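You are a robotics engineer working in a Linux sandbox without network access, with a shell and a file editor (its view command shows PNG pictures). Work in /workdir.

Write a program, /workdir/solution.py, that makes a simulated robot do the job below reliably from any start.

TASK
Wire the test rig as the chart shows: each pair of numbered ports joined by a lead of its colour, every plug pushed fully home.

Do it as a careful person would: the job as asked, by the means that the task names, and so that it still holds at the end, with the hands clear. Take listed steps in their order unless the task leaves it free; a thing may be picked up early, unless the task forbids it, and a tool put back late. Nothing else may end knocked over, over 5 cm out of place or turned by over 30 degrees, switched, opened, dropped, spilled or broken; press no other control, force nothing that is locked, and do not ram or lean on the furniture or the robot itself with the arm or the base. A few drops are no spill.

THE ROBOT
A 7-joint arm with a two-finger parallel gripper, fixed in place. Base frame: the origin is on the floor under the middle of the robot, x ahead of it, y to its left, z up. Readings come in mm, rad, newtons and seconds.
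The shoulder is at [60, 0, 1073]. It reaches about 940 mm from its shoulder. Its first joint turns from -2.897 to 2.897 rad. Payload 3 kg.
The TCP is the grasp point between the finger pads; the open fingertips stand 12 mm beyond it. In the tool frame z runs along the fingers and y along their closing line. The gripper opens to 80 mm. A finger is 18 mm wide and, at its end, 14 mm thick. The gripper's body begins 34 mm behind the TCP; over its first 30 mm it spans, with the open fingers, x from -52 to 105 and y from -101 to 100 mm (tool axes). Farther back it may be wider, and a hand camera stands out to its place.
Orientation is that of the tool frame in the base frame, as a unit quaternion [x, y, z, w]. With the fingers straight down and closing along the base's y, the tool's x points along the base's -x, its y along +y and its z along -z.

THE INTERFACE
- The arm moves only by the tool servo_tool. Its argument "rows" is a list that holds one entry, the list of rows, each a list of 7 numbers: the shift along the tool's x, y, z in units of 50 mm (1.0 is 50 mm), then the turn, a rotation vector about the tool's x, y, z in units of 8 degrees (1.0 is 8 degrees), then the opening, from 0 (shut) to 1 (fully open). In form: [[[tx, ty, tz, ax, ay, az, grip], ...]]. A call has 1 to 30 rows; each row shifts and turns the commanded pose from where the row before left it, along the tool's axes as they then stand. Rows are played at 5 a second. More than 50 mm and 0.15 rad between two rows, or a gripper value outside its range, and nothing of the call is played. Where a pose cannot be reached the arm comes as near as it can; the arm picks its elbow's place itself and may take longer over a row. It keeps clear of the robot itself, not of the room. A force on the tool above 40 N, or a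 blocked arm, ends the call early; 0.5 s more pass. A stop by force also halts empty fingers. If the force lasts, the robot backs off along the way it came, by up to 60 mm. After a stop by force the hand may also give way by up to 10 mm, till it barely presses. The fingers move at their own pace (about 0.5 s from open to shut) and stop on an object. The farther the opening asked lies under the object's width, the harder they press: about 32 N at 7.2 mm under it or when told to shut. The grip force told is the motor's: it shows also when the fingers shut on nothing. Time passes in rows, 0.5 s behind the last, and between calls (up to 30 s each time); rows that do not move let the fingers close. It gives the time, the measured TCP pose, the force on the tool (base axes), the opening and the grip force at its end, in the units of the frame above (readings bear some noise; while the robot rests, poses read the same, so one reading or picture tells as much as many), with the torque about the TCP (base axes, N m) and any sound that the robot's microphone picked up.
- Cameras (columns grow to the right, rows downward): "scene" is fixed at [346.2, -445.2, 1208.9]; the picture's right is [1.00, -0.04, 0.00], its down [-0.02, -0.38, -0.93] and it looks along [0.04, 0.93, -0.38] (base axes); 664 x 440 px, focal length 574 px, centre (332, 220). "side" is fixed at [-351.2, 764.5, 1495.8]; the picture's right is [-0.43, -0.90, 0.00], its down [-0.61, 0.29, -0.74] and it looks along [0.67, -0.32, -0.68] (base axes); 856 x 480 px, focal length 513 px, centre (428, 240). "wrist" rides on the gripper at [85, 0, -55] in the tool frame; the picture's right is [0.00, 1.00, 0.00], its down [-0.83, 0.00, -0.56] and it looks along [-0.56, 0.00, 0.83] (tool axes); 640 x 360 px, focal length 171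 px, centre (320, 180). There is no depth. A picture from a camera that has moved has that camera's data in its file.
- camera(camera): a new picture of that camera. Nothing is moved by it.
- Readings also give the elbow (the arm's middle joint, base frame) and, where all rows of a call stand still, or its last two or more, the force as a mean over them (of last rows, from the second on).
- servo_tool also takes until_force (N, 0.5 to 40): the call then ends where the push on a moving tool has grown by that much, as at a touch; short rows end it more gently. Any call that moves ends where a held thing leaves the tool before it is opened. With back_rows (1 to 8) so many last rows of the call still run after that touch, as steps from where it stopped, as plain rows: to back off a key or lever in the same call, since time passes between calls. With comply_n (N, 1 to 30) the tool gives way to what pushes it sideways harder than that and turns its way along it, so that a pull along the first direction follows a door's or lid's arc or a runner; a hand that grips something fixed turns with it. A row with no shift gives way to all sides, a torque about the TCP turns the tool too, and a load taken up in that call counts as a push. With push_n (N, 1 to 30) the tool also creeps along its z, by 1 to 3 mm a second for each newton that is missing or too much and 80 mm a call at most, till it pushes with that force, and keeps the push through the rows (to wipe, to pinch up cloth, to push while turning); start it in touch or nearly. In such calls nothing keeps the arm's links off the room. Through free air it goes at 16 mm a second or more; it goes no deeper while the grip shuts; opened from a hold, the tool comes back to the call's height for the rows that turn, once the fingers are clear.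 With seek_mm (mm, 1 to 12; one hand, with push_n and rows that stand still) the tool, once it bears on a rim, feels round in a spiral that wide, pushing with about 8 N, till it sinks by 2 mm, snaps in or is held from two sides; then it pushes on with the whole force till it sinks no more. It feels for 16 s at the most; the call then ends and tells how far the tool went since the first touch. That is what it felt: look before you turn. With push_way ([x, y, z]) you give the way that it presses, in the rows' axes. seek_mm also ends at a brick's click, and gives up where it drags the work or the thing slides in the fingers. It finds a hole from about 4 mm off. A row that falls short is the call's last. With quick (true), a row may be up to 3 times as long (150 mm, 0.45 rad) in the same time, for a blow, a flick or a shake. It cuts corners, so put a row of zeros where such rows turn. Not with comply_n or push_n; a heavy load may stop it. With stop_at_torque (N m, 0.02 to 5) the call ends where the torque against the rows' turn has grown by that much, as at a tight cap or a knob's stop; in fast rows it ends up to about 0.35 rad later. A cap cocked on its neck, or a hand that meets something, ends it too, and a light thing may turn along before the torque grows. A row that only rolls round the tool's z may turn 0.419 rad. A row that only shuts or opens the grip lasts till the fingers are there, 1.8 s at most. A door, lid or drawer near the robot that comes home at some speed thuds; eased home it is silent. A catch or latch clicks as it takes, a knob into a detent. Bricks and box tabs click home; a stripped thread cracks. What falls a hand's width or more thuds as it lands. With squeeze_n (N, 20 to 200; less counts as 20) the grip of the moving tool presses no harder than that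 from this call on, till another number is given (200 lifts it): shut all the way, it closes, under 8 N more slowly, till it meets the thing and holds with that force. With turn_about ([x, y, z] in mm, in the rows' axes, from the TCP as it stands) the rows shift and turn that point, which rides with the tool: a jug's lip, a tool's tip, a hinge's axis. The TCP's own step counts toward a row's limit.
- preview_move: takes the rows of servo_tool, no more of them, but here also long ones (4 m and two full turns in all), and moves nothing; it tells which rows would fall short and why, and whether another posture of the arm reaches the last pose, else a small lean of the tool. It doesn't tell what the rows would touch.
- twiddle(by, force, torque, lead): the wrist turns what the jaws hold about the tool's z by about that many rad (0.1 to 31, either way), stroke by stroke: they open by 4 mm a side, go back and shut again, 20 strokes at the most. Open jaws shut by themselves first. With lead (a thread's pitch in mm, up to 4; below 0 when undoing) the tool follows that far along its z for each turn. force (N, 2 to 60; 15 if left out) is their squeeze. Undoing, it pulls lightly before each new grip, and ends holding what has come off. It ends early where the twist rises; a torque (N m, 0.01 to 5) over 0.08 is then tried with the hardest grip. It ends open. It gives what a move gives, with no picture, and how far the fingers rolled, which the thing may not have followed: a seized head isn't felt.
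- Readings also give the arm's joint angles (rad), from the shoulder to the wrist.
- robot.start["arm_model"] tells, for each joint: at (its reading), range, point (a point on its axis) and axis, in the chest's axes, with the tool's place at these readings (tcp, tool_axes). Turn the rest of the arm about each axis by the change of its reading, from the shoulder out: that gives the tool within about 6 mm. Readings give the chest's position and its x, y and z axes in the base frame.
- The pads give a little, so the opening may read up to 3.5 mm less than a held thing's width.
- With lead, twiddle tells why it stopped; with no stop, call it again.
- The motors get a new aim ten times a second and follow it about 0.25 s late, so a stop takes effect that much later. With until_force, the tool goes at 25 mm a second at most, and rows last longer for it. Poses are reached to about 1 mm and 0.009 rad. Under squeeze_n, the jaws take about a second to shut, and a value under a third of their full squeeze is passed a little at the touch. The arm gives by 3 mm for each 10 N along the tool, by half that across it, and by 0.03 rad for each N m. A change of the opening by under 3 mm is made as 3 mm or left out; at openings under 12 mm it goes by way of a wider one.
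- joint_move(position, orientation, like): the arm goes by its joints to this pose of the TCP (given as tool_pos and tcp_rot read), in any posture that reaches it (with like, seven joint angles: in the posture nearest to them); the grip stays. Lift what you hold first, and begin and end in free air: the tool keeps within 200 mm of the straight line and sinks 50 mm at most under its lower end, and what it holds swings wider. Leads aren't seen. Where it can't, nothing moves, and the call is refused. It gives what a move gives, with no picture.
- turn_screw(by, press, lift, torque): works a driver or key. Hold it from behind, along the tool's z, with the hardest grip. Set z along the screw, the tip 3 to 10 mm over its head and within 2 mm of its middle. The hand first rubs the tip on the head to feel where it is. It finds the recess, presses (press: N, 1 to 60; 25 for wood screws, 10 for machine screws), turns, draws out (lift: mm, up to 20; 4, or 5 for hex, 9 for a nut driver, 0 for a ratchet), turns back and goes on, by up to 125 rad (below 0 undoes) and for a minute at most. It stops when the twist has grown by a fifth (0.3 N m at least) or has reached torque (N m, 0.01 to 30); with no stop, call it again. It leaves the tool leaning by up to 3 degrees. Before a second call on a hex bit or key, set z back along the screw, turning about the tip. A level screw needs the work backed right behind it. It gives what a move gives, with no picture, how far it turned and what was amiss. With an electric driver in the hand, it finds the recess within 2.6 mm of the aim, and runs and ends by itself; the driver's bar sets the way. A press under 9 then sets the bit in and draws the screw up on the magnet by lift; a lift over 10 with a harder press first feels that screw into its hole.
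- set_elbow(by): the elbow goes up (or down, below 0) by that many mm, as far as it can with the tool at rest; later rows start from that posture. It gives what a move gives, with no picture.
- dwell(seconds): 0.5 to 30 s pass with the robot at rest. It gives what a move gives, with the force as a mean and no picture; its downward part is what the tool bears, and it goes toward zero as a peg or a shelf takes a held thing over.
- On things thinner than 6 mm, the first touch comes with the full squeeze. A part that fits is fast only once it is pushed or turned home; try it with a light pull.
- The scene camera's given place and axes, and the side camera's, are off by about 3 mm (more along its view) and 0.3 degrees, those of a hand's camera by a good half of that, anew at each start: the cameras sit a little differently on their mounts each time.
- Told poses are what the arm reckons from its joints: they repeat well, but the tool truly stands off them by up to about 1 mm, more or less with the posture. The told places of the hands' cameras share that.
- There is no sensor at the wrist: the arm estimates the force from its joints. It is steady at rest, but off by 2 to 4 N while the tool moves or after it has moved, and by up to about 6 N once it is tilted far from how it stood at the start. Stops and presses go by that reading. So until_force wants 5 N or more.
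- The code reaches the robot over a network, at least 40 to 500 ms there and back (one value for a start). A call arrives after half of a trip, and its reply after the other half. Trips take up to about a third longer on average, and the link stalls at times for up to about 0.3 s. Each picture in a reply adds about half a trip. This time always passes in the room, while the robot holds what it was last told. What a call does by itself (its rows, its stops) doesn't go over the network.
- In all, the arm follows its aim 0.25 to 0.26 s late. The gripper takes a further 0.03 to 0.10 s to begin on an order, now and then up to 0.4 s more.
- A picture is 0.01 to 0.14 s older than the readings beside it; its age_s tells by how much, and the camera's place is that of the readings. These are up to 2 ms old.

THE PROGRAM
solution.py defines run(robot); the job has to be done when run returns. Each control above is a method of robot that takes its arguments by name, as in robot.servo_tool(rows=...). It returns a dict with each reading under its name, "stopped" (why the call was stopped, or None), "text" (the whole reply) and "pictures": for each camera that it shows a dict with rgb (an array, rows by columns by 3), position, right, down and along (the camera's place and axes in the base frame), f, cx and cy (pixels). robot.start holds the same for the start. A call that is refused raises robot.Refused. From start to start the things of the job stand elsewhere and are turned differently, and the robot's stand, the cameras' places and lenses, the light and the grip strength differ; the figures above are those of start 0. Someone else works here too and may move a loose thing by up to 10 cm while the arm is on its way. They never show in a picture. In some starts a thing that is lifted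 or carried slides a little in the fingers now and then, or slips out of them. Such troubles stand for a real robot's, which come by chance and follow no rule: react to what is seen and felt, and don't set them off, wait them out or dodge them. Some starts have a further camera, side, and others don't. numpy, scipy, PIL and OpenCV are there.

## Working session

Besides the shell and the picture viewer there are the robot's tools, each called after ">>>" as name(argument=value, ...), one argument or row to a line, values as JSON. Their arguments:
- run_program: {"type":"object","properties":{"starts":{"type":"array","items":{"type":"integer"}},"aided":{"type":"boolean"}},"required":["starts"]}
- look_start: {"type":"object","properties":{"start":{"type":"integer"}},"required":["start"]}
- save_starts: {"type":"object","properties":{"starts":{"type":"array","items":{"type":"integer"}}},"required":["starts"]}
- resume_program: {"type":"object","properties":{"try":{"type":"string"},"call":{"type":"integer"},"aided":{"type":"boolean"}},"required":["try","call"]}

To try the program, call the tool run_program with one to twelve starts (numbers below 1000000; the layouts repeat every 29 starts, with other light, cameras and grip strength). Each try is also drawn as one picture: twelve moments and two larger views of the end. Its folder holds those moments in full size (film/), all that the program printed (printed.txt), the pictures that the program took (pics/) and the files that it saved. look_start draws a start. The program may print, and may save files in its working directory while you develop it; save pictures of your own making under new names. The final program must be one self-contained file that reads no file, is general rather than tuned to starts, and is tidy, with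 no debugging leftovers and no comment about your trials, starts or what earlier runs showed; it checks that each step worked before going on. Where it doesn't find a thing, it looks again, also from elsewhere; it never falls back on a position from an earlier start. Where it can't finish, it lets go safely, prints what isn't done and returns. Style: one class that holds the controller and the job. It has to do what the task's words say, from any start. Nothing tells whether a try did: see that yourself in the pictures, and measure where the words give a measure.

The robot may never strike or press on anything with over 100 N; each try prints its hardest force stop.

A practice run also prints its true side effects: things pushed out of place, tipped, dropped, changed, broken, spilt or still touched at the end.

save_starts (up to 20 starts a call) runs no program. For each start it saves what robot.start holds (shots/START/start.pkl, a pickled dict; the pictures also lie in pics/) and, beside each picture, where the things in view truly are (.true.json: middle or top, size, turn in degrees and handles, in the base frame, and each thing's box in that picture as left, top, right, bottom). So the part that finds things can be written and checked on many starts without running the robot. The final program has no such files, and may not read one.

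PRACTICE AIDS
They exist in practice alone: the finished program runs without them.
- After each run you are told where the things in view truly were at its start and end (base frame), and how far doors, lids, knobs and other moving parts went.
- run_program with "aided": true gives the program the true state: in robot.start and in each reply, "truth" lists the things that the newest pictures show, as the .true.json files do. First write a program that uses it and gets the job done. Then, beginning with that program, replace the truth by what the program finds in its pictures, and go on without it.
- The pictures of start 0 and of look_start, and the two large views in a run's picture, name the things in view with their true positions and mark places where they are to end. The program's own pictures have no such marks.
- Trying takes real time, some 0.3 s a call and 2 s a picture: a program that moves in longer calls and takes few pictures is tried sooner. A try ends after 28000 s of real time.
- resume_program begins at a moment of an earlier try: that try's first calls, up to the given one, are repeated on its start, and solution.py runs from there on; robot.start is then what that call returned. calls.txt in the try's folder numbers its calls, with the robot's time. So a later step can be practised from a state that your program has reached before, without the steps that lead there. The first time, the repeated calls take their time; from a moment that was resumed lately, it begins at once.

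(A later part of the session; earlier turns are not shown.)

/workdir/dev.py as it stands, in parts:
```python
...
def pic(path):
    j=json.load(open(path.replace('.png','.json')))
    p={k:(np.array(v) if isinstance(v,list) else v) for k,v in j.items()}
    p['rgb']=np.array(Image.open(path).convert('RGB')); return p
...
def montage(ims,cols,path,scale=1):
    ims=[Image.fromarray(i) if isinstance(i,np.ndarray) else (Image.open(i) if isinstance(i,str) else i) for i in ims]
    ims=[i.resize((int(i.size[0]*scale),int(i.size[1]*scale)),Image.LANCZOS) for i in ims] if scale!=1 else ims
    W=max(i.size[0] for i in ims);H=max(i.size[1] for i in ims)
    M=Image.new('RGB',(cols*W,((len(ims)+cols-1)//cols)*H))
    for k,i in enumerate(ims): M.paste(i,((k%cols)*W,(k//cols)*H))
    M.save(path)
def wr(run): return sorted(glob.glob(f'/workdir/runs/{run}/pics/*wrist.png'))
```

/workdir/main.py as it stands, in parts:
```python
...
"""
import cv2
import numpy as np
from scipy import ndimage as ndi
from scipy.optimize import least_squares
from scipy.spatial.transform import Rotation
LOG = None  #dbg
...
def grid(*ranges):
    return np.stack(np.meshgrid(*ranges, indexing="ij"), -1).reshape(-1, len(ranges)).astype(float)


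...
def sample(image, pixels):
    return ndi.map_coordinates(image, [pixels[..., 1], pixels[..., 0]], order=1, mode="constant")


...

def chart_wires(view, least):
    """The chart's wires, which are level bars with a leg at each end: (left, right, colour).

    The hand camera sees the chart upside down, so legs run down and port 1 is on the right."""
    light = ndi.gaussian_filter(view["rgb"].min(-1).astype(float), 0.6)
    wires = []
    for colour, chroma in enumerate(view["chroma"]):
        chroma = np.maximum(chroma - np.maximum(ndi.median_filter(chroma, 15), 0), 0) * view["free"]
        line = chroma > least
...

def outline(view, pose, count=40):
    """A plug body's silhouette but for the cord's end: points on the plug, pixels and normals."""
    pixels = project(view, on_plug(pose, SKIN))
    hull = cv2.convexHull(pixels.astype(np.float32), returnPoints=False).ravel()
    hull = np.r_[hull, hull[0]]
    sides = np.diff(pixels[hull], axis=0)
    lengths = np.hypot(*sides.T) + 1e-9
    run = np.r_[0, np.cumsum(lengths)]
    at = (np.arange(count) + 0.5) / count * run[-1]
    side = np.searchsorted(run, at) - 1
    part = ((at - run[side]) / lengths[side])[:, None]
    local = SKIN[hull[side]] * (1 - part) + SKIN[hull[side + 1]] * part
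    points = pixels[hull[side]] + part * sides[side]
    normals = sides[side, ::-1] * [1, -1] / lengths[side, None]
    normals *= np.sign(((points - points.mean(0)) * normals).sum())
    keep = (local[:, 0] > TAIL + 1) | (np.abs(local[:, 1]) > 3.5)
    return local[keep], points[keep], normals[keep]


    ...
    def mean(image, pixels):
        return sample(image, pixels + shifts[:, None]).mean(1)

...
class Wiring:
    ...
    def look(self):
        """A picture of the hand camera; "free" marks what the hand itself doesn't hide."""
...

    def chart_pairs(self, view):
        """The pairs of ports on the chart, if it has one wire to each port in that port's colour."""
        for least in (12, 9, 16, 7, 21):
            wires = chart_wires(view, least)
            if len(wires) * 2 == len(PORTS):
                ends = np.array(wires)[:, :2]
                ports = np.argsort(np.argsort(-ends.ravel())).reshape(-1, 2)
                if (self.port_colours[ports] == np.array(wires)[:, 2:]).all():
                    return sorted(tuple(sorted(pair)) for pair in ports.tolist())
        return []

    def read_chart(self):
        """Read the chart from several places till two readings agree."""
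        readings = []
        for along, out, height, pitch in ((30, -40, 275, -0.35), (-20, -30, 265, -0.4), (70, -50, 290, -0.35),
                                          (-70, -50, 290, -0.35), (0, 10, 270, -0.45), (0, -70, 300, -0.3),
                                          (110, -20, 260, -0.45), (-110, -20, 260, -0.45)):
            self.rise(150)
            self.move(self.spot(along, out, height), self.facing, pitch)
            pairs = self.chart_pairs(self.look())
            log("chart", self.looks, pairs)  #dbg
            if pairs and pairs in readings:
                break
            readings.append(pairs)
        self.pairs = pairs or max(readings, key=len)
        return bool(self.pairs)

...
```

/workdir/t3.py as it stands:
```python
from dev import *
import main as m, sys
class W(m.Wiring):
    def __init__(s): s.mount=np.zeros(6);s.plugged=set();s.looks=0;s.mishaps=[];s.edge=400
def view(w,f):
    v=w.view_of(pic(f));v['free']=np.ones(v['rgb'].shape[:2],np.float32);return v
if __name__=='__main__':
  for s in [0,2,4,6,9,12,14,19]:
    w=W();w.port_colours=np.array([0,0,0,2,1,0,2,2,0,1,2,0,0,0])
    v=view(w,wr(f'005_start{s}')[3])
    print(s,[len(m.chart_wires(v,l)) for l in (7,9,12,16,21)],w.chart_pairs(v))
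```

View /workdir/runs/007_start0/film.png

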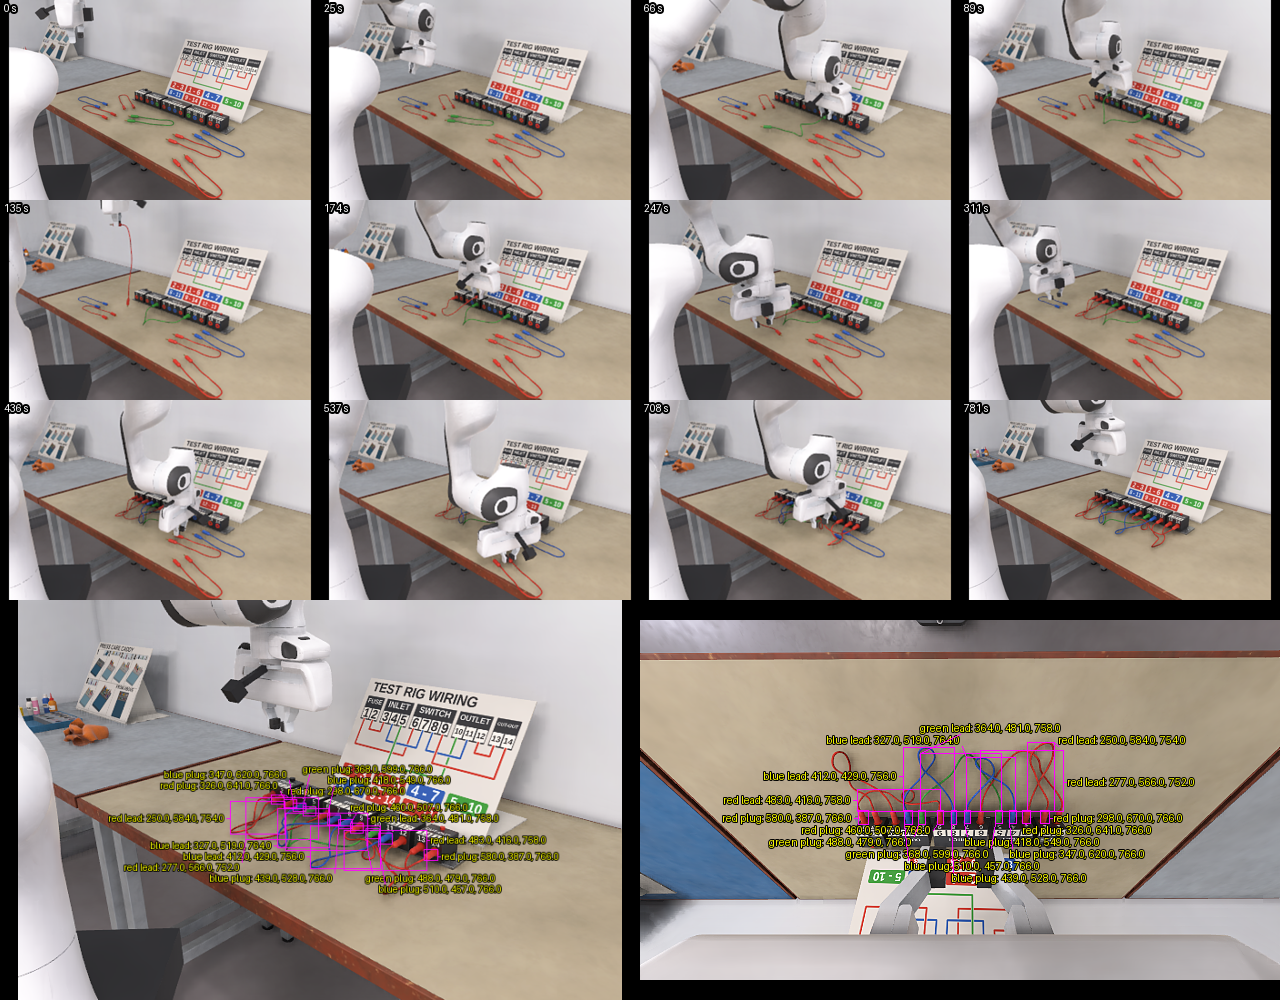

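```bash
cd /workdir && cat runs/007_start9/log.txt | cut -c1-200; grep -v '^  port\|^  press\|^elbow' runs/007_start2/log.txt | cut -c1-260 | head -150
```

```text
rig [474.88, -365.26, 766.8] -45.22 [1.2, 0.55, 0.95] [0.09, 0.06, 0.01] [4.0, 4.0, 6.0, 5.0, 4.0, 4.0, 3.0, 4.0, 5.0, 4.0, 5.0, 6.0, 4.0, 3.0] [0, 0, 0, 2, 1, 0, 2, 2, 0, 1, 2, 0, 0, 0]
chart 8 []
chart 9 []
chart 10 []
chart 11 []
chart 12 []
chart 13 []
chart 14 []
chart 15 []
rig [470.54, 509.82, 766.36] 45.4 [0.33, 1.41, -0.2] [-0.03, -0.14, -0.26] [4.0, 4.0, 5.0, 5.0, 4.0, 4.0, 3.0, 4.0, 5.0, 4.0, 5.0, 6.0, 4.0, 3.0] [0, 0, 0, 2, 1, 0, 2, 2, 0, 1, 2, 0, 0, 0]
chart 8 []
chart 9 []
chart 10 []
chart 11 []
chart 12 []
chart 13 []
chart 14 []
chart 15 [(0, 5), (1, 2), (3, 6), (4, 9), (7, 10), (8, 13), (11, 12)]
survey 19 86.0 edge 286.0 loose 14 [('b', -212, 203, 1.16, 13.1, 324), ('b', -197, 165, 1.16, 13.1, 324), ('r', 295, 235, 1.11, 1.5, 316), ('r', 218, 123, 1.14, 3.5, 316), ('r', 272, 199, 1.09, 1.5, 316), ('r', 195, 88, 1.14, 3.5, 316), ('r', -142, 107, 1.1, 5
options [(-0.0, 195, 88, (11, 12)), (-0.0, 218, 123, (11, 12)), (0.0, 195, 88, (8, 13)), (0.1, 218, 123, (8, 13))]
landing 65.9 11 [180.0, 190.0]
pick 21 95.5 red [192.73, 86.75] h 6.0 yaw 123.48 rise 0.31 shape [0.75, 0.9800000190734863] hemmed 0.0 tcp 14.5 -0.03
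  grip 10.8 31.7 [0.02, -0.25, -0.27] [-2.0, -0.5, 2.1] [0.279, 0.665, 0.26, 2.073, -0.34, 0.419, -2.161]
  held 22 [-3.87, 0.09, -10.14] 23.18 shape 0.8999999761581421 guess [-5.0, -10.5] 30.0 opening 10.8
FAILED first 12
put down [170.0, 160.0] 10.8
survey 26 128.2 edge 287.0 loose 14 [('b', -213, 204, 1.16, 13.4, 320), ('b', -199, 166, 1.14, 13.4, 320), ('r', 295, 235, 1.11, 1.4, 316), ('r', 272, 200, 1.11, 1.4, 316), ('r', -144, 107, 1.09, 4.6, 320), ('r', -132, 66, 1.14, 4.6, 320), ('r', 182, 201, 1.09
options [(0.4, 272, 200, (8, 13)), (0.4, 295, 235, (8, 13)), (1.3, 272, 200, (11, 12)), (1.3, 295, 235, (11, 12))]
landing 74.89 13 [420.0, 140.0]
pick 28 137.1 red [269.9, 199.38] h 6.0 yaw 122.73 rise -0.98 shape [0.8999999761581421, 0.9700000286102295] hemmed 0.0 tcp 14.5 0.0
  grip 10.7 32.2 [-0.28, -0.41, 0.54] [-2.2, -1.4, 1.7] [0.038, 0.531, 0.26, 2.347, -0.452, 0.304, -2.244]
  held 29 [-3.82, -0.45, -10.04] 16.79 shape 0.9700000286102295 guess [-5.0, -10.5] 24.0 opening 10.7
FAILED first 14
put down [240.0, 90.0] 10.7
survey 33 168.8 edge 287.0 loose 14 [('b', -213, 204, 1.16, -1.0, 0), ('b', -197, 165, 1.16, -1.0, 0), ('r', 383, 177, 1.07, 2.6, 320), ('r', -143, 107, 1.08, 5.1, 320), ('r', 183, 201, 1.07, 1.3, 312), ('r', -132, 65, 1.12, 5.1, 320), ('g', -1, 194, 1.04, -1.
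options [(0.6, 247, 87, (8, 13)), (0.6, 383, 177, (8, 13)), (1.4, 183, 201, (11, 12)), (1.5, 247, 87, (11, 12))]
landing 74.89 13 [420.0, 140.0]
pick 35 177.6 red [245.52, 90.18] h 10.39 yaw 30.65 rise -13.89 shape [0.9399999976158142, 0.949999988079071] hemmed 0.0 tcp 18.89 0.0
  grip 10.7 32.0 [-0.15, -0.22, 0.15] [-0.5, 1.1, 2.3] [0.499, 0.653, -0.016, 2.028, 0.014, 0.464, -0.686]
  held 36 [0.36, -0.86, -10.19] -11.9 shape 0.7400000095367432 guess [0.0, -10.5] -6.0 opening 10.7
  seek 14 start [-0.15, -0.33, -0.35] err [13.05, -0.24, -3.21] dt 4.8 ang [0.08, 5.11, -0.11]  it sank and bears again, or 10.7
mate 38 [420.0, 140.0] [(375, 166, 1.15, 4.6, 7.2), (182, 201, 1.12, 167.0, 181.0), (168, 161, 1.01, 127.0, 141.0)]
pick 40 214.1 red [374.82, 167.81] h 6.0 yaw -117.87 rise -1.21 shape [0.9700000286102295, 0.9900000095367432] hemmed 0.0 tcp 14.5 0.0
  grip 10.9 32.3 [-0.54, 0.36, -0.16] [-2.5, -1.5, 2.4] [0.576, 0.674, -0.319, 2.066, 0.454, 0.468, 1.169]
  held 41 [-0.05, -0.64, -8.47] 0.5 shape 0.9100000262260437 guess [0.0, -8.5] 0.0 opening 10.9
  seek 9 start [1.4, 0.09, -1.06] err [15.31, -0.02, -0.96] dt 6.4 ang [0.28, 1.8, -0.15]  it sank and bears again, or 10.9
survey 46 246.6 edge 286.0 loose 12 [('b', -213, 204, 1.16, -1.0, 0), ('b', -198, 165, 1.16, -1.0, 0), ('r', -144, 107, 1.07, 4.7, 320), ('r', 182, 201, 1.09, 1.3, 312), ('r', -132, 67, 1.12, 4.7, 320), ('g', -1, 194, 1.03, -1.0, 0), ('g', -19, 156, 1.05, -1.0
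options [(1.5, 182, 201, (11, 12)), (1.9, -144, 107, (0, 5)), (1.9, -144, 107, (1, 2)), (1.9, 169, 161, (11, 12))]
landing 74.89 11 [350.0, 140.0]
pick 48 256.0 red [181.82, 200.55] h 6.93 yaw -85.41 rise -0.44 shape [0.8999999761581421, 0.9399999976158142] hemmed 0.009999999776482582 tcp 15.43 0.0
  grip 10.7 32.3 [-0.8, 0.15, -0.89] [-1.0, -0.9, 1.2] [0.728, 0.468, -0.134, 2.459, 0.278, 0.222, 1.047]
  held 49 [0.62, -0.69, -7.6] -2.05 shape 0.8899999856948853 guess [0.0, -8.5] 6.0 opening 10.7
  seek 12 start [-0.81, 0.03, 0.04] err [13.96, -0.07, -0.64] dt 4.6 ang [-0.38, 2.62, 0.11]  it sank and bears again, or 10.7
mate 51 [350.0, 140.0] [(300, 158, 1.07, 2.9, 5.5), (110, 82, 0.6, 37.8, 47.8)]
pick 53 292.9 red [298.83, 159.21] h 8.61 yaw -96.85 rise -12.98 shape [0.9900000095367432, 0.9900000095367432] hemmed 0.0 tcp 17.11 0.0
  grip 10.9 31.9 [0.07, -0.13, 0.23] [-1.0, 1.4, 2.3] [0.853, 0.648, -0.443, 2.162, 0.628, 0.456, 0.768]
  held 54 [-4.5, -0.33, -10.36] 13.31 shape 0.7799999713897705 guess [-5.0, -10.5] 12.0 opening 10.9
FAILED second 13
put down [240.0, 90.0] 10.9
mate 55 [240.05, 90.4] [(225, 79, 0.91, 2.9, 4.8)]
pick 57 314.0 red [225.23, 80.21] h 8.06 yaw -51.26 rise -8.19 shape [0.9800000190734863, 0.9700000286102295] hemmed 0.0 tcp 16.56 0.03
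  grip 10.9 32.3 [-0.08, -0.41, -0.91] [0.1, -1.4, 2.0] [0.819, 0.693, -0.278, 2.011, 0.44, 0.478, 0.297]
  held 58 [0.58, -0.65, -9.5] -1.98 shape 0.8600000143051147 guess [0.0, -10.5] 6.0 opening 10.9
  seek 13 start [0.4, 0.05, 0.04] err [16.53, -0.22, -2.94] dt 5.1 ang [-0.38, 3.57, 0.04]  it sank and bears again, or 10.8
survey 63 341.9 edge 287.0 loose 10 [('b', -213, 203, 1.16, -1.0, 0), ('b', -198, 165, 1.16, -1.0, 0), ('r', -143, 107, 1.11, 4.9, 320), ('g', 0, 193, 1.06, -1.0, 0), ('r', -132, 65, 1.11, 4.9, 320), ('g', -18, 155, 1.03, -1.0, 0), ('r', -248, 82, 1.05, 3.4, 3
options [(1.8, -143, 107, (0, 5)), (1.8, -143, 107, (1, 2)), (2.1, -18, 155, (4, 9)), (2.1, -132, 65, (0, 5))]
landing 71.87 0 [-420.0, 190.0]
pick 65 351.7 red [-142.8, 107.27] h 6.0 yaw -107.28 rise -1.25 shape [0.949999988079071, 1.0] hemmed 0.0 tcp 14.5 0.0
  grip 10.8 32.0 [-0.09, 0.46, 0.04] [-0.3, -0.5, -0.1] [1.553, 0.702, -0.365, 2.028, 0.511, 0.499, 1.883]
  held 66 [-4.53, -0.28, -8.52] 14.98 shape 0.9700000286102295 guess [-5.0, -8.5] 18.0 opening 10.8
FAILED first 1
put down [-80.0, 110.0] 10.8
survey 70 386.8 edge 287.0 loose 10 [('b', -214, 207, 1.16, 11.6, 316), ('b', -198, 165, 1.14, 11.6, 316), ('r', -347, 176, 1.1, 2.1, 324), ('r', -256, 119, 1.14, 4.2, 320), ('r', -245, 80, 1.15, 4.2, 320), ('g', -1, 194, 1.07, -1.0, 0), ('r', -87, 101, 1.09, 
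options [(1.8, -245, 80, (1, 2)), (1.9, -245, 80, (0, 5)), (2.1, -87, 101, (1, 2)), (2.1, -87, 101, (0, 5))]
landing 64.68 1 [-420.0, 110.0]
pick 72 397.3 red [-245.16, 81.34] h 6.0 yaw -105.97 rise -1.82 shape [0.949999988079071, 1.0] hemmed 0.0 tcp 14.5 0.03
  grip 10.9 32.4 [-0.36, -0.09, -0.16] [-1.3, -2.3, 1.3] [1.787, 0.885, -0.517, 1.758, 0.634, 0.649, 1.977]
  held 73 [-0.02, -0.62, -8.25] 0.09 shape 0.8999999761581421 guess [0.0, -8.5] 0.0 opening 10.8
  seek 2 start [0.6, -0.38, -0.14] err [16.73, -0.18, -0.88] dt 5.0 ang [-0.39, 1.87, -0.55]  it sank and bears again, or 10.8
mate 75 [-420.0, 110.0] [(-348, 177, 1.03, 1.4, 14.3), (-382, 139, 1.04, 1.6, 4.0), (-83, 100, 0.92, 45.1, 59.9)]
pick 77 435.0 red [-382.7, 138.3] h 6.42 yaw 81.19 rise -2.2 shape [0.9599999785423279, 0.9900000095367432] hemmed 0.0 tcp 14.92 0.0
  grip 11.3 31.5 [-0.39, 0.19, 0.32] [-0.8, 0.0, 0.9] [1.772, 0.892, -0.291, 1.616, 0.353, 0.686, -0.892]
  held 78 [-0.01, 0.16, -8.44] 0.13 shape 0.8799999952316284 guess [0.0, -8.5] 0.0 opening 11.3
  seek 3 start [0.54, 0.36, -0.31] err [19.72, 0.54, -1.66] dt 5.2 ang [-0.49, 2.61, -0.35]  it sank and bears again, or 11.3
survey 83 466.1 edge 286.0 loose 8 [('b', -214, 207, 1.16, 9.3, 324), ('b', -197, 165, 1.15, 9.3, 324), ('r', -348, 177, 1.07, 1.6, 320), ('g', -1, 194, 1.04, -1.0, 0), ('r', -88, 102, 1.08, 1.6, 320), ('g', -19, 156, 1.01, -1.0, 0), ('b', 317, -33, 0.93, -1.0
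options [(1.6, -88, 102, (0, 5)), (2.5, -197, 165, (7, 10)), (2.5, -19, 156, (4, 9)), (2.7, -348, 177, (0, 5))]
landing 71.87 0 [-420.0, 190.0]
pick 85 474.0 red [-85.46, 102.85] h 8.97 yaw -45.62 rise -8.06 shape [0.9700000286102295, 0.9300000071525574] hemmed 0.0 tcp 17.47 0.0
  grip 11.3 32.2 [0.18, -0.41, 0.07] [-0.7, 0.6, 1.8] [1.218, 0.625, -0.14, 2.107, 0.206, 0.422, 0.801]
  held 86 [0.22, -0.77, -8.57] -7.79 shape 0.75 guess [0.0, -8.5] -6.0 opening 11.3
  seek 1 start [-0.33, -0.18, -0.05] err [22.27, -0.18, -2.52] dt 5.1 ang [-0.3, 4.82, -1.23]  it sank and bears again, or 11.3
mate 88 [-420.0, 190.0] [(-389, 196, 1.05, 3.4, 4.9)]
pick 90 512.3 red [-390.35, 194.21] h 6.0 yaw 79.65 rise -1.4 shape [0.9800000190734863, 0.9700000286102295] hemmed 0.0 tcp 14.5 0.0
  grip 11.1 31.9 [0.15, 0.04, -0.56] [-0.8, 0.0, 2.6] [1.361, 0.798, 0.222, 1.784, -0.291, 0.592, -0.419]
  held 91 [0.31, -0.43, -8.24] 0.91 shape 0.8999999761581421 guess [0.0, -8.5] 6.0 opening 11.1
  seek 6 start [-0.12, 1.04, 0.05] err [16.23, 0.2, -1.8] dt 4.0 ang [-0.38, 1.9, -0.2]  it sank and bears again, or 11.1
survey 96 545.3 edge 287.0 loose 7 [('b', -214, 207, 1.16, 9.1, 320), ('b', -198, 164, 1.15, 9.1, 320), ('g', 0, 193, 1.05, -1.0, 0), ('g', -16, 154, 1.0, -1.0, 0), ('b', 317, -32, 0.9, -1.0, 0), ('b', 330, 7, 0.9, -1.0, 0), ('r', -162, 127, 0.62, -1.0, 0)]
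options [(1.1, -198, 164, (7, 10)), (1.2, -214, 207, (7, 10)), (1.3, -198, 164, (3, 6)), (1.3, -214, 207, (3, 6))]
landing 74.89 10 [320.0, 140.0]
pick 98 554.4 blue [-197.57, 165.01] h 6.07 yaw -107.19 rise 0.85 shape [1.0, 1.0] hemmed 0.0 tcp 14.57 0.0
  grip 10.7 32.0 [-0.22, -0.68, 0.28] [-1.8, -1.3, 3.3] [1.852, 0.693, -0.503, 2.122, 0.698, 0.494, 1.883]
  held 99 [-0.1, -0.52, -8.55] -0.0 shape 0.9100000262260437 guess [0.0, -8.5] 0.0 opening 10.7
  seek 11 start [0.44, 0.14, 0.7] err [13.35, 0.12, -0.6] dt 6.4 ang [-0.13, 1.35, -0.55]  it sank and bears again, or 10.7
OFF 589.0 [-10.1, -9.88, -0.6] [2.855, -1.667, -1.593, 1.658, -1.621, 1.642, 0.581]
OFF 590.5 [-13.28, -11.4, -15.74] [2.431, -1.407, -1.588, 2.133, -1.375, 1.576, 0.623]
mate 101 [320.0, 140.0] [(255, 157, 1.18, 3.9, 7.3)]
OFF 594.8 [-4.24, -3.6, -14.76] [1.976, -1.442, -1.782, 2.368, -1.663, 1.267, 1.934]
OFF 596.3 [-2.4, -1.96, -6.46] [2.203, -1.407, -1.773, 2.168, -1.56, 1.278, 1.937]
pick 103 596.3 blue [253.6, 158.34] h 6.0 yaw -86.98 rise 1.82 shape [0.9800000190734863, 1.0] hemmed 0.0 tcp 14.5 0.0
OFF 598.1 [-0.75, -0.82, -3.56] [2.26, -1.431, -1.852, 2.162, -1.62, 1.234, 1.997]
  grip 11.1 31.6 [0.52, -0.4, -2.06] [-0.6, 1.5, 1.2] [2.278, -1.454, -1.878, 2.14, -1.648, 1.236, 2.004]
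OFF 605.7 [2.75, -8.86, -1.26] [2.859, -1.644, -1.606, 1.871, -1.649, 1.559, 0.85]
  held 104 [-0.76, -0.9, -6.51] 2.35 shape 0.8799999952316284 guess [0.0, -6.5] 0.0 opening 11.1
OFF 606.5 [2.35, -11.31, 53.72] [2.857, -1.721, -1.569, 1.871, -1.712, 1.616, 0.834]
OFF 607.3 [2.35, -11.31, 52.12] [2.857, -1.723, -1.573, 1.871, -1.714, 1.614, 0.836]
  seek 8 start [-5.93, -9.8, 52.15] err [-10.53, -11.95, 52.48] dt 12.5 ang [-2.59, -2.39, 0.11]  11.1
OFF 621.5 [-0.55, -7.56, -4.36] [2.859, -1.723, -1.566, 1.876, -1.712, 1.621, 0.826]
  held 105 [0.61, -0.26, -7.59] 3.82 shape 0.8199999928474426 guess [0.0, -8.5] 12.0 opening 11.1
OFF 622.4 [-0.61, -8.76, 52.79] [2.859, -1.723, -1.567, 1.874, -1.714, 1.62, 0.826]
OFF 623.2 [-0.71, -8.66, 51.59] [2.859, -1.724, -1.569, 1.874, -1.716, 1.618, 0.826]
  seek 8 start [-6.6, -5.72, 51.58] err [-10.77, -7.24, 51.99] dt 12.5 ang [-1.61, -3.71, 0.04]  11.1
OFF 637.4 [-2.25, -7.36, -3.26] [2.855, -1.719, -1.567, 1.883, -1.71, 1.611, 0.812]
  held 106 [-5.05, 0.74, -5.04] 6.35 shape 0.7900000214576721 guess [-5.0, -4.5] 6.0 opening 11.1
OFF 638.3 [-7.3, -11.71, 57.15] [2.855, -1.719, -1.571, 1.883, -1.71, 1.609, 0.812]
OFF 639.1 [-7.4, -11.71, 57.05] [2.855, -1.719, -1.571, 1.883, -1.71, 1.609, 0.812]
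  seek 8 start [-13.32, -2.68, 57.12] err [-16.77, -4.1, 58.1] dt 12.5 ang [-0.63, -6.52, 0.42]  11.1
FAILED second 8
put down [-10.0, 100.0] 11.1
mate 107 [-10.3, 99.76] [(-6, 98, 1.05, 3.6, 3.9), (330, 9, 0.83, 1688.7, 1696.4)]
pick 109 664.8 blue [-6.23, 96.03] h 6.23 yaw 43.5 rise 1.45 shape [1.0, 1.0] hemmed 0.0 tcp 14.73 0.0
  grip 10.9 32.1 [0.89, -0.31, -0.19] [-1.9, 0.2, 0.4] [2.843, -1.518, -1.838, 2.018, -1.637, 1.309, 0.162]
OFF 672.7 [-9.45, -6.26, -2.96] [2.857, -1.723, -1.567, 1.901, -1.717, 1.62, 0.686]
  held 110 [-0.03, -0.66, -8.91] 0.02 shape 0.8100000023841858 guess [0.0, -8.5] 0.0 opening 10.9
OFF 673.8 [-8.02, -7.94, 46.59] [2.855, -1.728, -1.578, 1.894, -1.723, 1.607, 0.712]
OFF 674.5 [-8.12, -8.04, 44.69] [2.855, -1.73, -1.581, 1.892, -1.724, 1.604, 0.712]
  seek 8 start [-11.19, 1.41, 44.72] err [-16.55, 3.23, 43.24] dt 12.6 ang [5.78, -0.22, 0.16]  10.9
OFF 688.8 [-6.85, -6.76, -5.86] [2.857, -1.721, -1.573, 1.892, -1.714, 1.611, 0.763]
  held 111 [-4.13, -0.69, -5.68] -2.3 shape 0.9399999976158142 guess [-5.0, -6.5] 6.0 opening 10.9
OFF 690.1 [-5.71, -6.61, 35.46] [2.855, -1.735, -1.607, 1.881, -1.752, 1.562, 0.771]
OFF 690.8 [-5.01, -6.71, 29.36] [2.857, -1.724, -1.625, 1.88, -1.758, 1.543, 0.784]
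  seek 8 start [-7.42, -0.95, 29.6] err [-12.5, -1.12, 27.45] dt 12.6 ang [1.37, 0.55, -0.01]  10.9
OFF 705.8 [-2.95, -4.66, -7.06] [2.857, -1.724, -1.574, 1.885, -1.726, 1.599, 0.805]
  held 112 [-0.21, 0.11, -10.3] 6.08 shape 0.8899999856948853 guess [0.0, -10.5] 6.0 opening 10.9
OFF 706.7 [-4.76, -6.31, 48.08] [2.857, -1.724, -1.576, 1.885, -1.726, 1.599, 0.805]
OFF 707.5 [-4.86, -6.31, 48.08] [2.857, -1.724, -1.576, 1.885, -1.726, 1.599, 0.805]
  seek 8 start [-7.18, -0.73, 48.2] err [-11.25, -1.68, 50.96] dt 12.5 ang [0.13, -6.94, 0.26]  10.8
FAILED second 8
put down [-10.0, 100.0] 10.8
mate 113 [-9.98, 99.59] [(-6, 98, 1.04, 3.7, 3.9), (329, 7, 0.79, 1888.5, 1896.5)]
OFF 731.4 [5.16, -8.13, 3.54] [2.855, -1.721, -1.614, 2.117, -1.721, 1.616, 0.377]
OFF 732.8 [2.56, -5.6, 1.64] [2.859, -1.538, -1.695, 1.993, -1.587, 1.45, 0.255]
pick 115 732.8 blue [-5.97, 96.63] h 6.0 yaw 38.58 rise 2.4 shape [0.9900000095367432, 1.0] hemmed 0.0 tcp 14.5 0.0
OFF 734.6 [1.85, -3.51, 1.44] [2.819, -1.501, -1.803, 2.042, -1.613, 1.339, 0.237]
  grip 10.8 32.1 [-2.05, -0.93, 1.13] [0.0, 1.2, 2.1] [2.833, -1.517, -1.836, 2.026, -1.639, 1.314, 0.232]
OFF 740.7 [-8.65, -6.06, -3.16] [2.859, -1.723, -1.567, 1.894, -1.714, 1.618, 0.705]
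  held 116 [0.85, -1.7, -9.5] 4.14 shape 0.7200000286102295 guess [0.0, -10.5] 12.0 opening 10.8
OFF 741.6 [-7.85, -8.02, 53.07] [2.859, -1.721, -1.567, 1.895, -1.712, 1.618, 0.705]
OFF 742.4 [-7.75, -7.92, 52.07] [2.859, -1.723, -1.569, 1.894, -1.714, 1.616, 0.705]
  seek 8 start [-10.85, 1.21, 52.1] err [-14.88, 2.35, 52.41] dt 12.5 ang [5.78, -4.34, 0.16]  10.8
```

```bash
cd /workdir && ls runs/007_start0/pics | head -8; cat runs/007_start0/pics/$(ls runs/007_start0/pics | grep json | sed -n 20p); sed -n 60,75p runs/007_start0/calls.txt | cut -c1-200
cat > t4.py <<'E'
from t3 import *
fs=wr('007_start0')
ims=[]
for n in (16,47,59,84,96,97,102,106,128):
    p=pic(fs[n]);ims.append(p['rgb'][110:290,230:410])
montage(ims,5,'v/a.png',2)
E
python t4.py
```

```text
000_scene.json
000_scene.png
000_side.json
000_side.png
000_wrist.json
000_wrist.png
002_wrist.json
002_wrist.png
{"position": [449.8, 439.2, 890.5], "right": [-0.7084, 0.7058, -0.0018], "down": [0.6735, 0.6767, 0.2977], "along": [0.2113, 0.2096, -0.9547], "f": 170.8, "cx": 320.0, "cy": 180.0, "age_s": 0.041}60 85.5 s servo_tool
61 89.4 s servo_tool
62 89.5 s camera
63 91.3 s servo_tool
64 95.7 s servo_tool
65 97.3 s servo_tool
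66 98.0 s servo_tool
67 99.7 s servo_tool
68 100.7 s servo_tool
69 101.8 s servo_tool
70 101.9 s camera
71 104.1 s servo_tool
72 104.1 s camera
73 105.9 s servo_tool
74 106.0 s camera
75 107.8 s servo_tool
```

View /workdir/v/a.png

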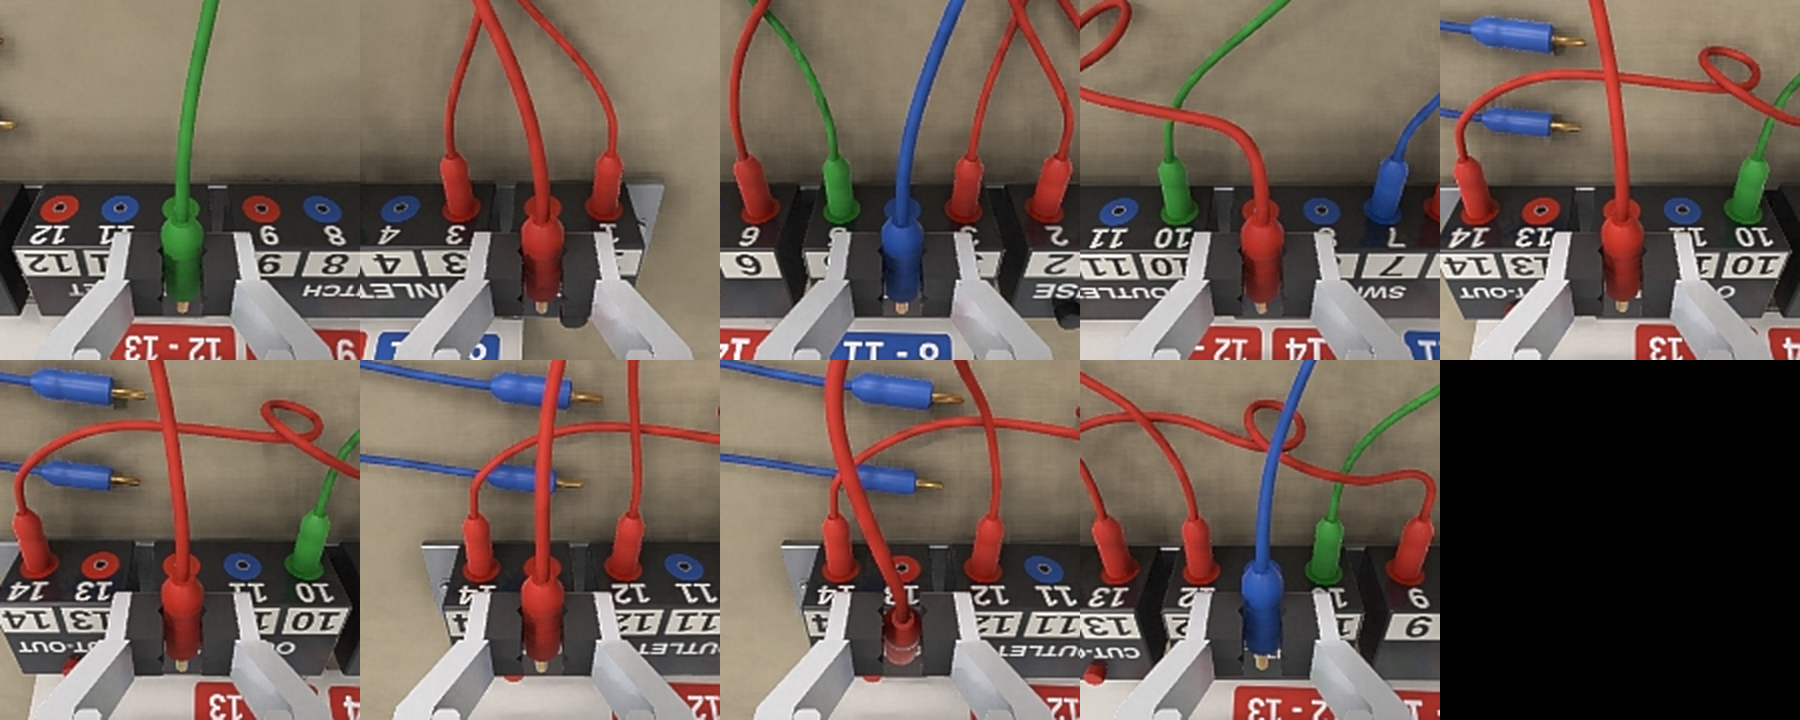

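```bash
cd /workdir && cat > t4.py <<'E'
from t3 import *
ims=[]
for r,ns in (('007_start9',(8,9,13)),('007_start2',(8,12,15))):
  fs=wr(r)
  for n in ns:
    p=pic(fs[n]);ims.append(p['rgb'][40:290,170:470])
montage(ims,3,'v/a.png',2)
E
python t4.py; ls runs/007_start2/*.jpg | head -3
```

```text
runs/007_start2/map019.jpg
runs/007_start2/map026.jpg
runs/007_start2/map033.jpg
```

View /workdir/v/a.png

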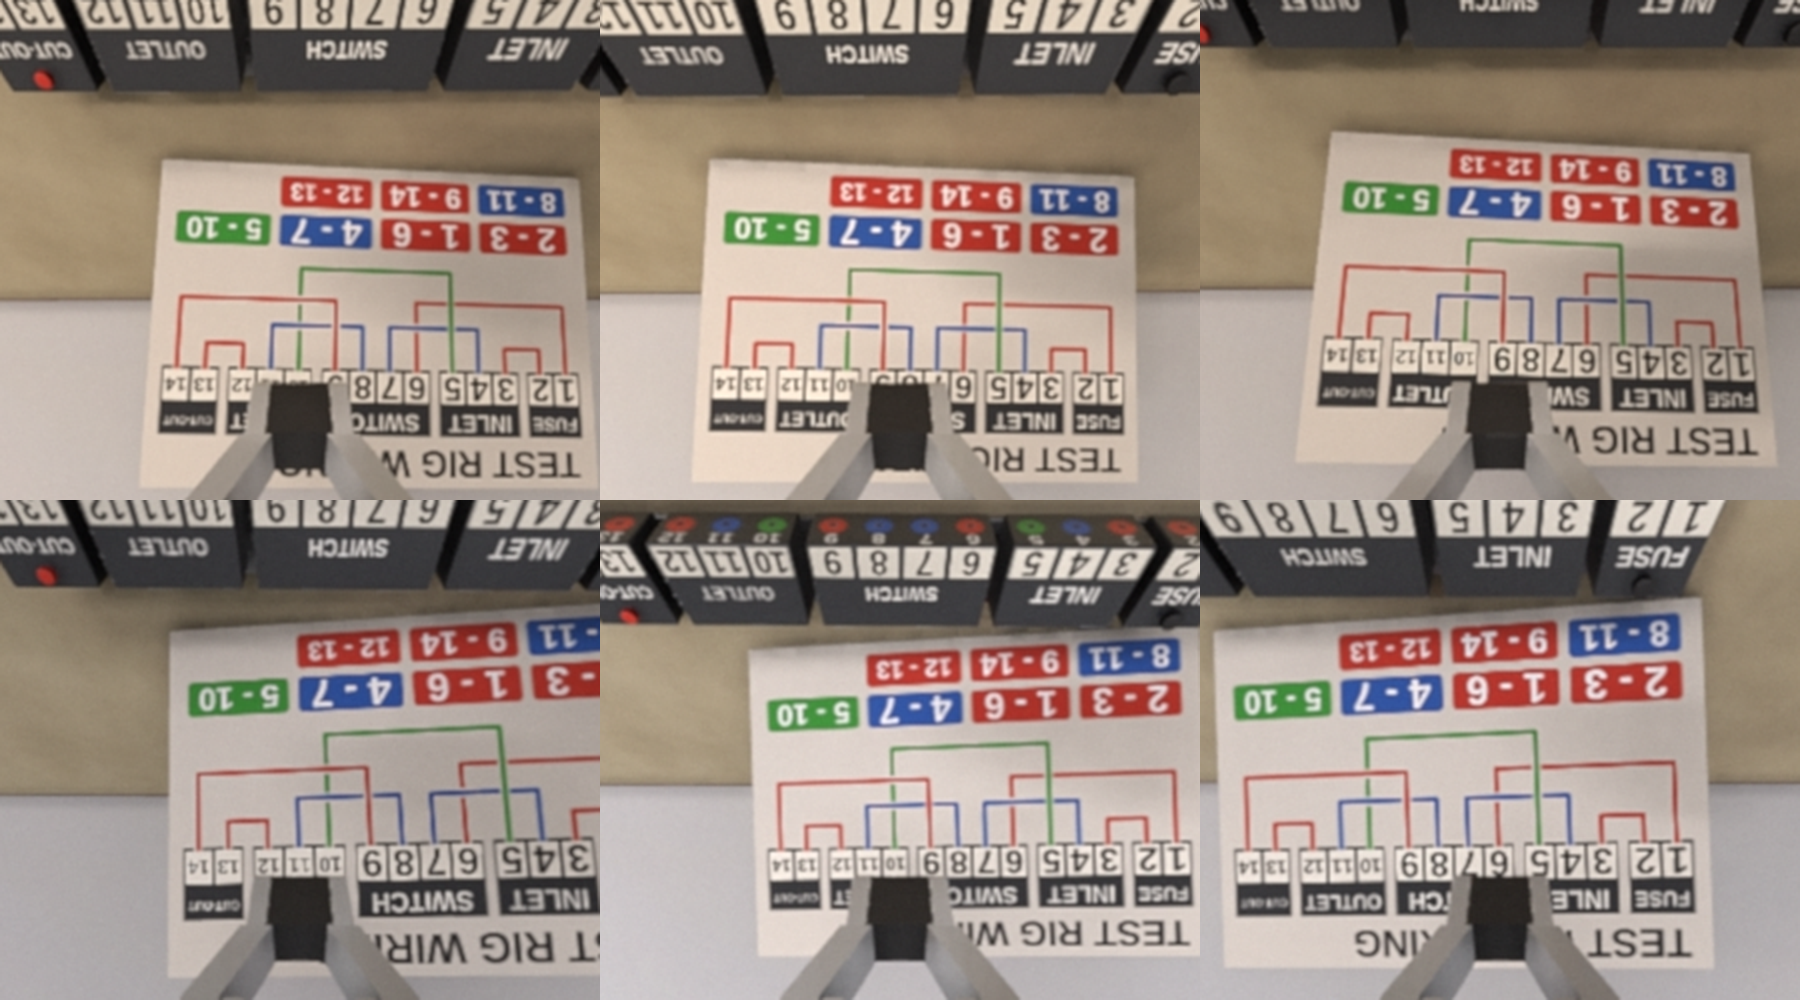

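View /workdir/runs/007_start2/map019.jpg

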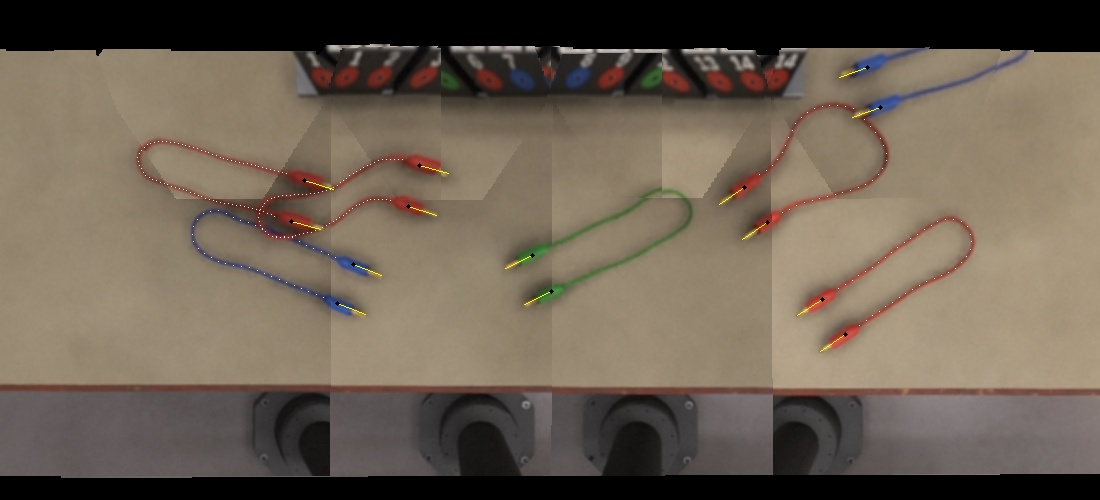

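```bash
cd /workdir && python - <<'E'
import re
s=open('main.py').read()
a=s.index('def chart_wires');b=s.index('def outline')
new='''def chart_ink(view):
    """Per colour, how strongly a thin line of it stands out from the paper around it."""
    rgb = ndi.gaussian_filter(view["rgb"].astype(np.float32), (0.6, 0.6, 0))
    r, g, b = np.moveaxis(rgb / (ndi.grey_closing(rgb, (9, 9, 1)) + 8), -1, 0)
    ink = np.stack([r - np.maximum(g, b), g - np.maximum(r, b), b - np.maximum(r, g)])
    return np.maximum(ink, 0) / np.float32([1.0, 0.5, 0.65])[:, None, None] * view["free"]


def chart_legs(ink, colours):
    """Pixels, port 1 first, where a line across the chart meets the wire of each port.

    The hand camera sees the chart upside down, so port 1 is on the right."""
    columns = np.arange(ink.shape[2], dtype=float)
    ink = ndi.minimum_filter1d(ndi.maximum_filter1d(ink, 2, axis=2), 5, axis=1)
    best, best_score = None, 0.0
    for slope, row in grid(np.arange(-0.16, 0.17, 0.04), np.arange(20, ink.shape[1] - 20, 2)):
        line = np.column_stack([columns - 0.5, row + slope * (columns - columns.mean())])
        seen = np.array([sample(image, line + [0.5, 0]) for image in ink])
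        peaks = find_peaks(ndi.gaussian_filter1d(seen.max(0), 0.7), height=0.06, prominence=0.04, distance=4)[0][::-1]
        for first in range(len(peaks) - len(colours) + 1):
            legs = peaks[first:first + len(colours)]
            gaps = -np.diff(legs)
            if (seen[:, legs].argmax(0) == colours).all() and gaps.max() < 2.5 * gaps.min():
                score = seen[colours, legs].min() + seen[colours, legs].mean()
                if score > best_score:
                    best, best_score = line[legs], score
    return best


def chart_pairs(view, colours):
    """The pairs of ports that the chart joins: each wire is a level bar with a leg at both ends."""
    ink = chart_ink(view)
    legs = chart_legs(ink, colours)
    if legs is None:
        return []
    tops, strength = [], []
    for leg, colour in zip(legs, colours):
        shift, lean = grid([-1, -0.5, 0, 0.5, 1], np.arange(-0.5, 0.51, 0.02)).T[..., None]
        rise = np.arange(0, 8 * abs(legs[-1, 0] - legs[0, 0]) / len(legs))
        lines = leg + np.stack(np.broadcast_arrays(shift + lean * rise, -rise), -1)
        seen = sample(ink[colour], lines)
        strength.append(seen[:, :3].mean(1).max())
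        run = np.cumsum(np.minimum(seen / strength[-1], 1) - 0.5, axis=1)
        tops.append(lines[np.unravel_index(run.argmax(), run.shape)])
    bars = []
    for one, other in combinations(range(len(legs)), 2):
        course, row = tops[other] - tops[one], legs[other] - legs[one]
        if colours[one] == colours[other] and abs(course[1] - row[1]) < 2 + 0.08 * abs(row[0]):
            line = tops[one] + np.linspace(0, 1, 40)[:, None] * course
            seen = np.max([sample(ink[colours[one]], line + [0, shift]) for shift in (-1, 0, 1, 2)], axis=0)
            bars.append(((seen > 0.45 * min(strength[one], strength[other])).mean(), (one, other)))
    pairs = sorted(pair for share, pair in bars if share > 0.65)
    return pairs if sorted(sum(pairs, ())) == list(range(len(legs))) else []


'''
s=s[:a]+new+s[b:]
a=s.index('    def chart_pairs(self');b=s.index('    def read_chart')
s=s[:a]+s[b:]
s=s.replace('pairs = self.chart_pairs(self.look())','pairs = chart_pairs(self.look(), self.port_colours)')
s=s.replace('import cv2\nimport numpy','from itertools import combinations\n\nimport cv2\nimport numpy').replace('from scipy.spatial','from scipy.signal import find_peaks\nfrom scipy.spatial')
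open('main.py','w').write(s)
E
cat > t4.py <<'E'
from t3 import *
import time
C=np.array([0,0,0,2,1,0,2,2,0,1,2,0,0,0]);T=[(0,5),(1,2),(3,6),(4,9),(7,10),(8,13),(11,12)]
w=W()
for r,ns in [(f'005_start{s}',[3]) for s in (0,2,4,6,9,12,14,19)]+[('007_start9',range(8,16)),('007_start2',range(8,16)),('007_start0',(8,9))]:
  fs=wr(r);o=[]
  for n in ns:
    v=view(w,fs[n]);t=time.time();p=m.chart_pairs(v,C)
    o.append('ok' if p==T else (p or ('nolegs' if m.chart_legs(m.chart_ink(v),C) is None else 'nopairs')))
  print(r,o,round(time.time()-t,2))
E
python t4.py
```

```text
005_start0 ['nopairs'] 0.64
005_start2 ['nopairs'] 0.62
005_start4 ['nopairs'] 0.56
005_start6 ['nopairs'] 0.59
005_start9 ['nopairs'] 0.58
005_start12 ['nolegs'] 0.59
005_start14 ['nopairs'] 0.61
005_start19 ['nolegs'] 0.61
007_start9 ['nopairs', 'nopairs', 'nopairs', 'nopairs', 'nopairs', 'nopairs', 'nopairs', 'nopairs'] 0.62
007_start2 ['nopairs', 'nopairs', 'nopairs', 'nopairs', 'nopairs', 'nopairs', 'nopairs', 'nopairs'] 0.63
007_start0 ['nopairs', 'nopairs'] 0.63
```

```bash
cd /workdir && cat > t5.py <<'E'
from t3 import *
C=np.array([0,0,0,2,1,0,2,2,0,1,2,0,0,0])
w=W();ims=[]
for r,n in (('007_start9',9),('005_start12',3),('007_start0',8)):
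    v=view(w,wr(r)[n]);ink=m.chart_ink(v);legs=m.chart_legs(ink,C)
    im=cv2.resize(np.clip(np.moveaxis(ink,0,-1)*600,0,255).astype(np.uint8),None,fx=2,fy=2,interpolation=cv2.INTER_NEAREST)
    if legs is not None:
        for q in legs: cv2.circle(im,(int(q[0]*2+1),int(q[1]*2+1)),2,(255,255,255),-1)
        print(m.sample(ink.max(0),legs).round(2))
    ims.append(im[200:560,380:960])
montage(ims,3,'v/a.png')
E
python t5.py
```

```text
[0.2  0.2  0.2  0.17 0.23 0.18 0.18 0.19 0.21 0.23 0.19 0.2  0.22 0.21]
[0.26 0.26 0.26 0.24 0.31 0.27 0.25 0.24 0.29 0.38 0.26 0.29 0.3  0.29]
```

View /workdir/v/a.png

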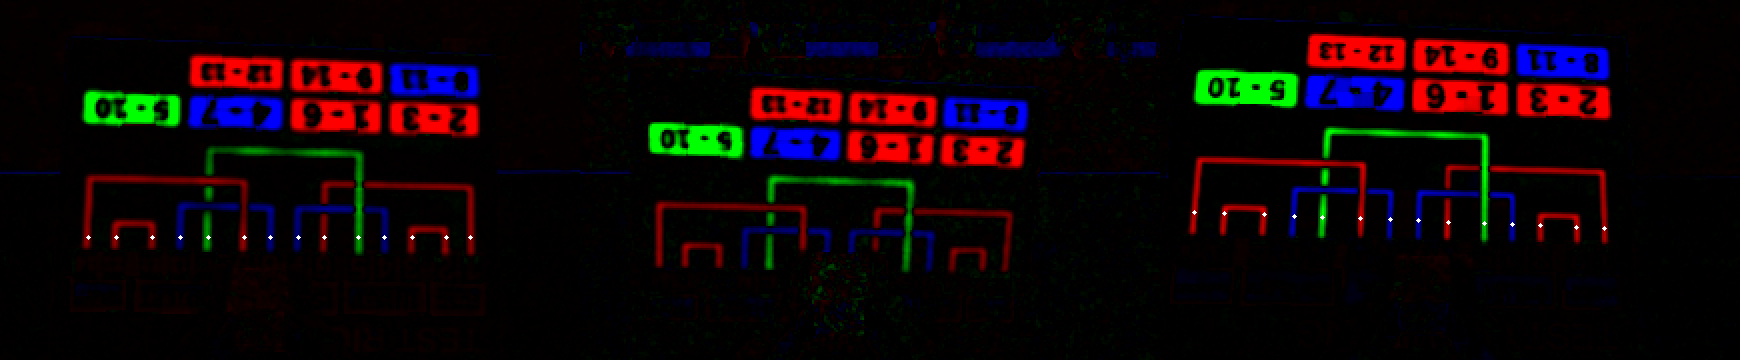

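```bash
cd /workdir && python - <<'E'
s=open('main.py').read()
old=s[s.index('    tops, strength = [], []'):s.index('    bars = []\n    for one, other')]
new='''    spacing = abs(legs[-1, 0] - legs[0, 0]) / len(legs)
    shift, lean = grid([-1, -0.5, 0, 0.5, 1], np.arange(-0.5, 0.51, 0.02)).T[..., None]
    rise = np.arange(0, 8 * spacing)
    tops, strength = [], []
    for leg, colour in zip(legs, colours):
        lines = leg + np.stack(np.broadcast_arrays(shift + lean * rise, -rise), -1)
        seen = sample(ink[colour], lines)
        strength.append(seen[:, :2].mean(1).max())
        seen = np.minimum(seen / strength[-1], 1) - 0.5
        unbroken = np.cumprod(ndi.maximum_filter1d(seen, int(0.5 * spacing), axis=1) > 0, axis=1)
        run = np.cumsum(seen, axis=1) * unbroken
        tops.append(lines[np.unravel_index(run.argmax(), run.shape)])
'''
s=s.replace(old,new)
open('main.py','w').write(s)
E
python t4.py
```

```text
005_start0 ['nopairs'] 0.63
005_start2 ['nopairs'] 0.64
005_start4 ['nopairs'] 0.63
005_start6 ['nopairs'] 0.62
005_start9 ['nopairs'] 0.61
005_start12 ['nolegs'] 0.6
005_start14 ['nopairs'] 0.63
005_start19 ['nolegs'] 0.61
007_start9 ['nopairs', 'nopairs', 'nopairs', 'nopairs', 'nopairs', 'nopairs', 'nopairs', 'nopairs'] 0.66
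007_start2 ['nopairs', 'nopairs', 'nopairs', 'nopairs', 'nopairs', 'nopairs', 'nopairs', 'nopairs'] 0.62
007_start0 ['nopairs', 'nopairs'] 0.64
```

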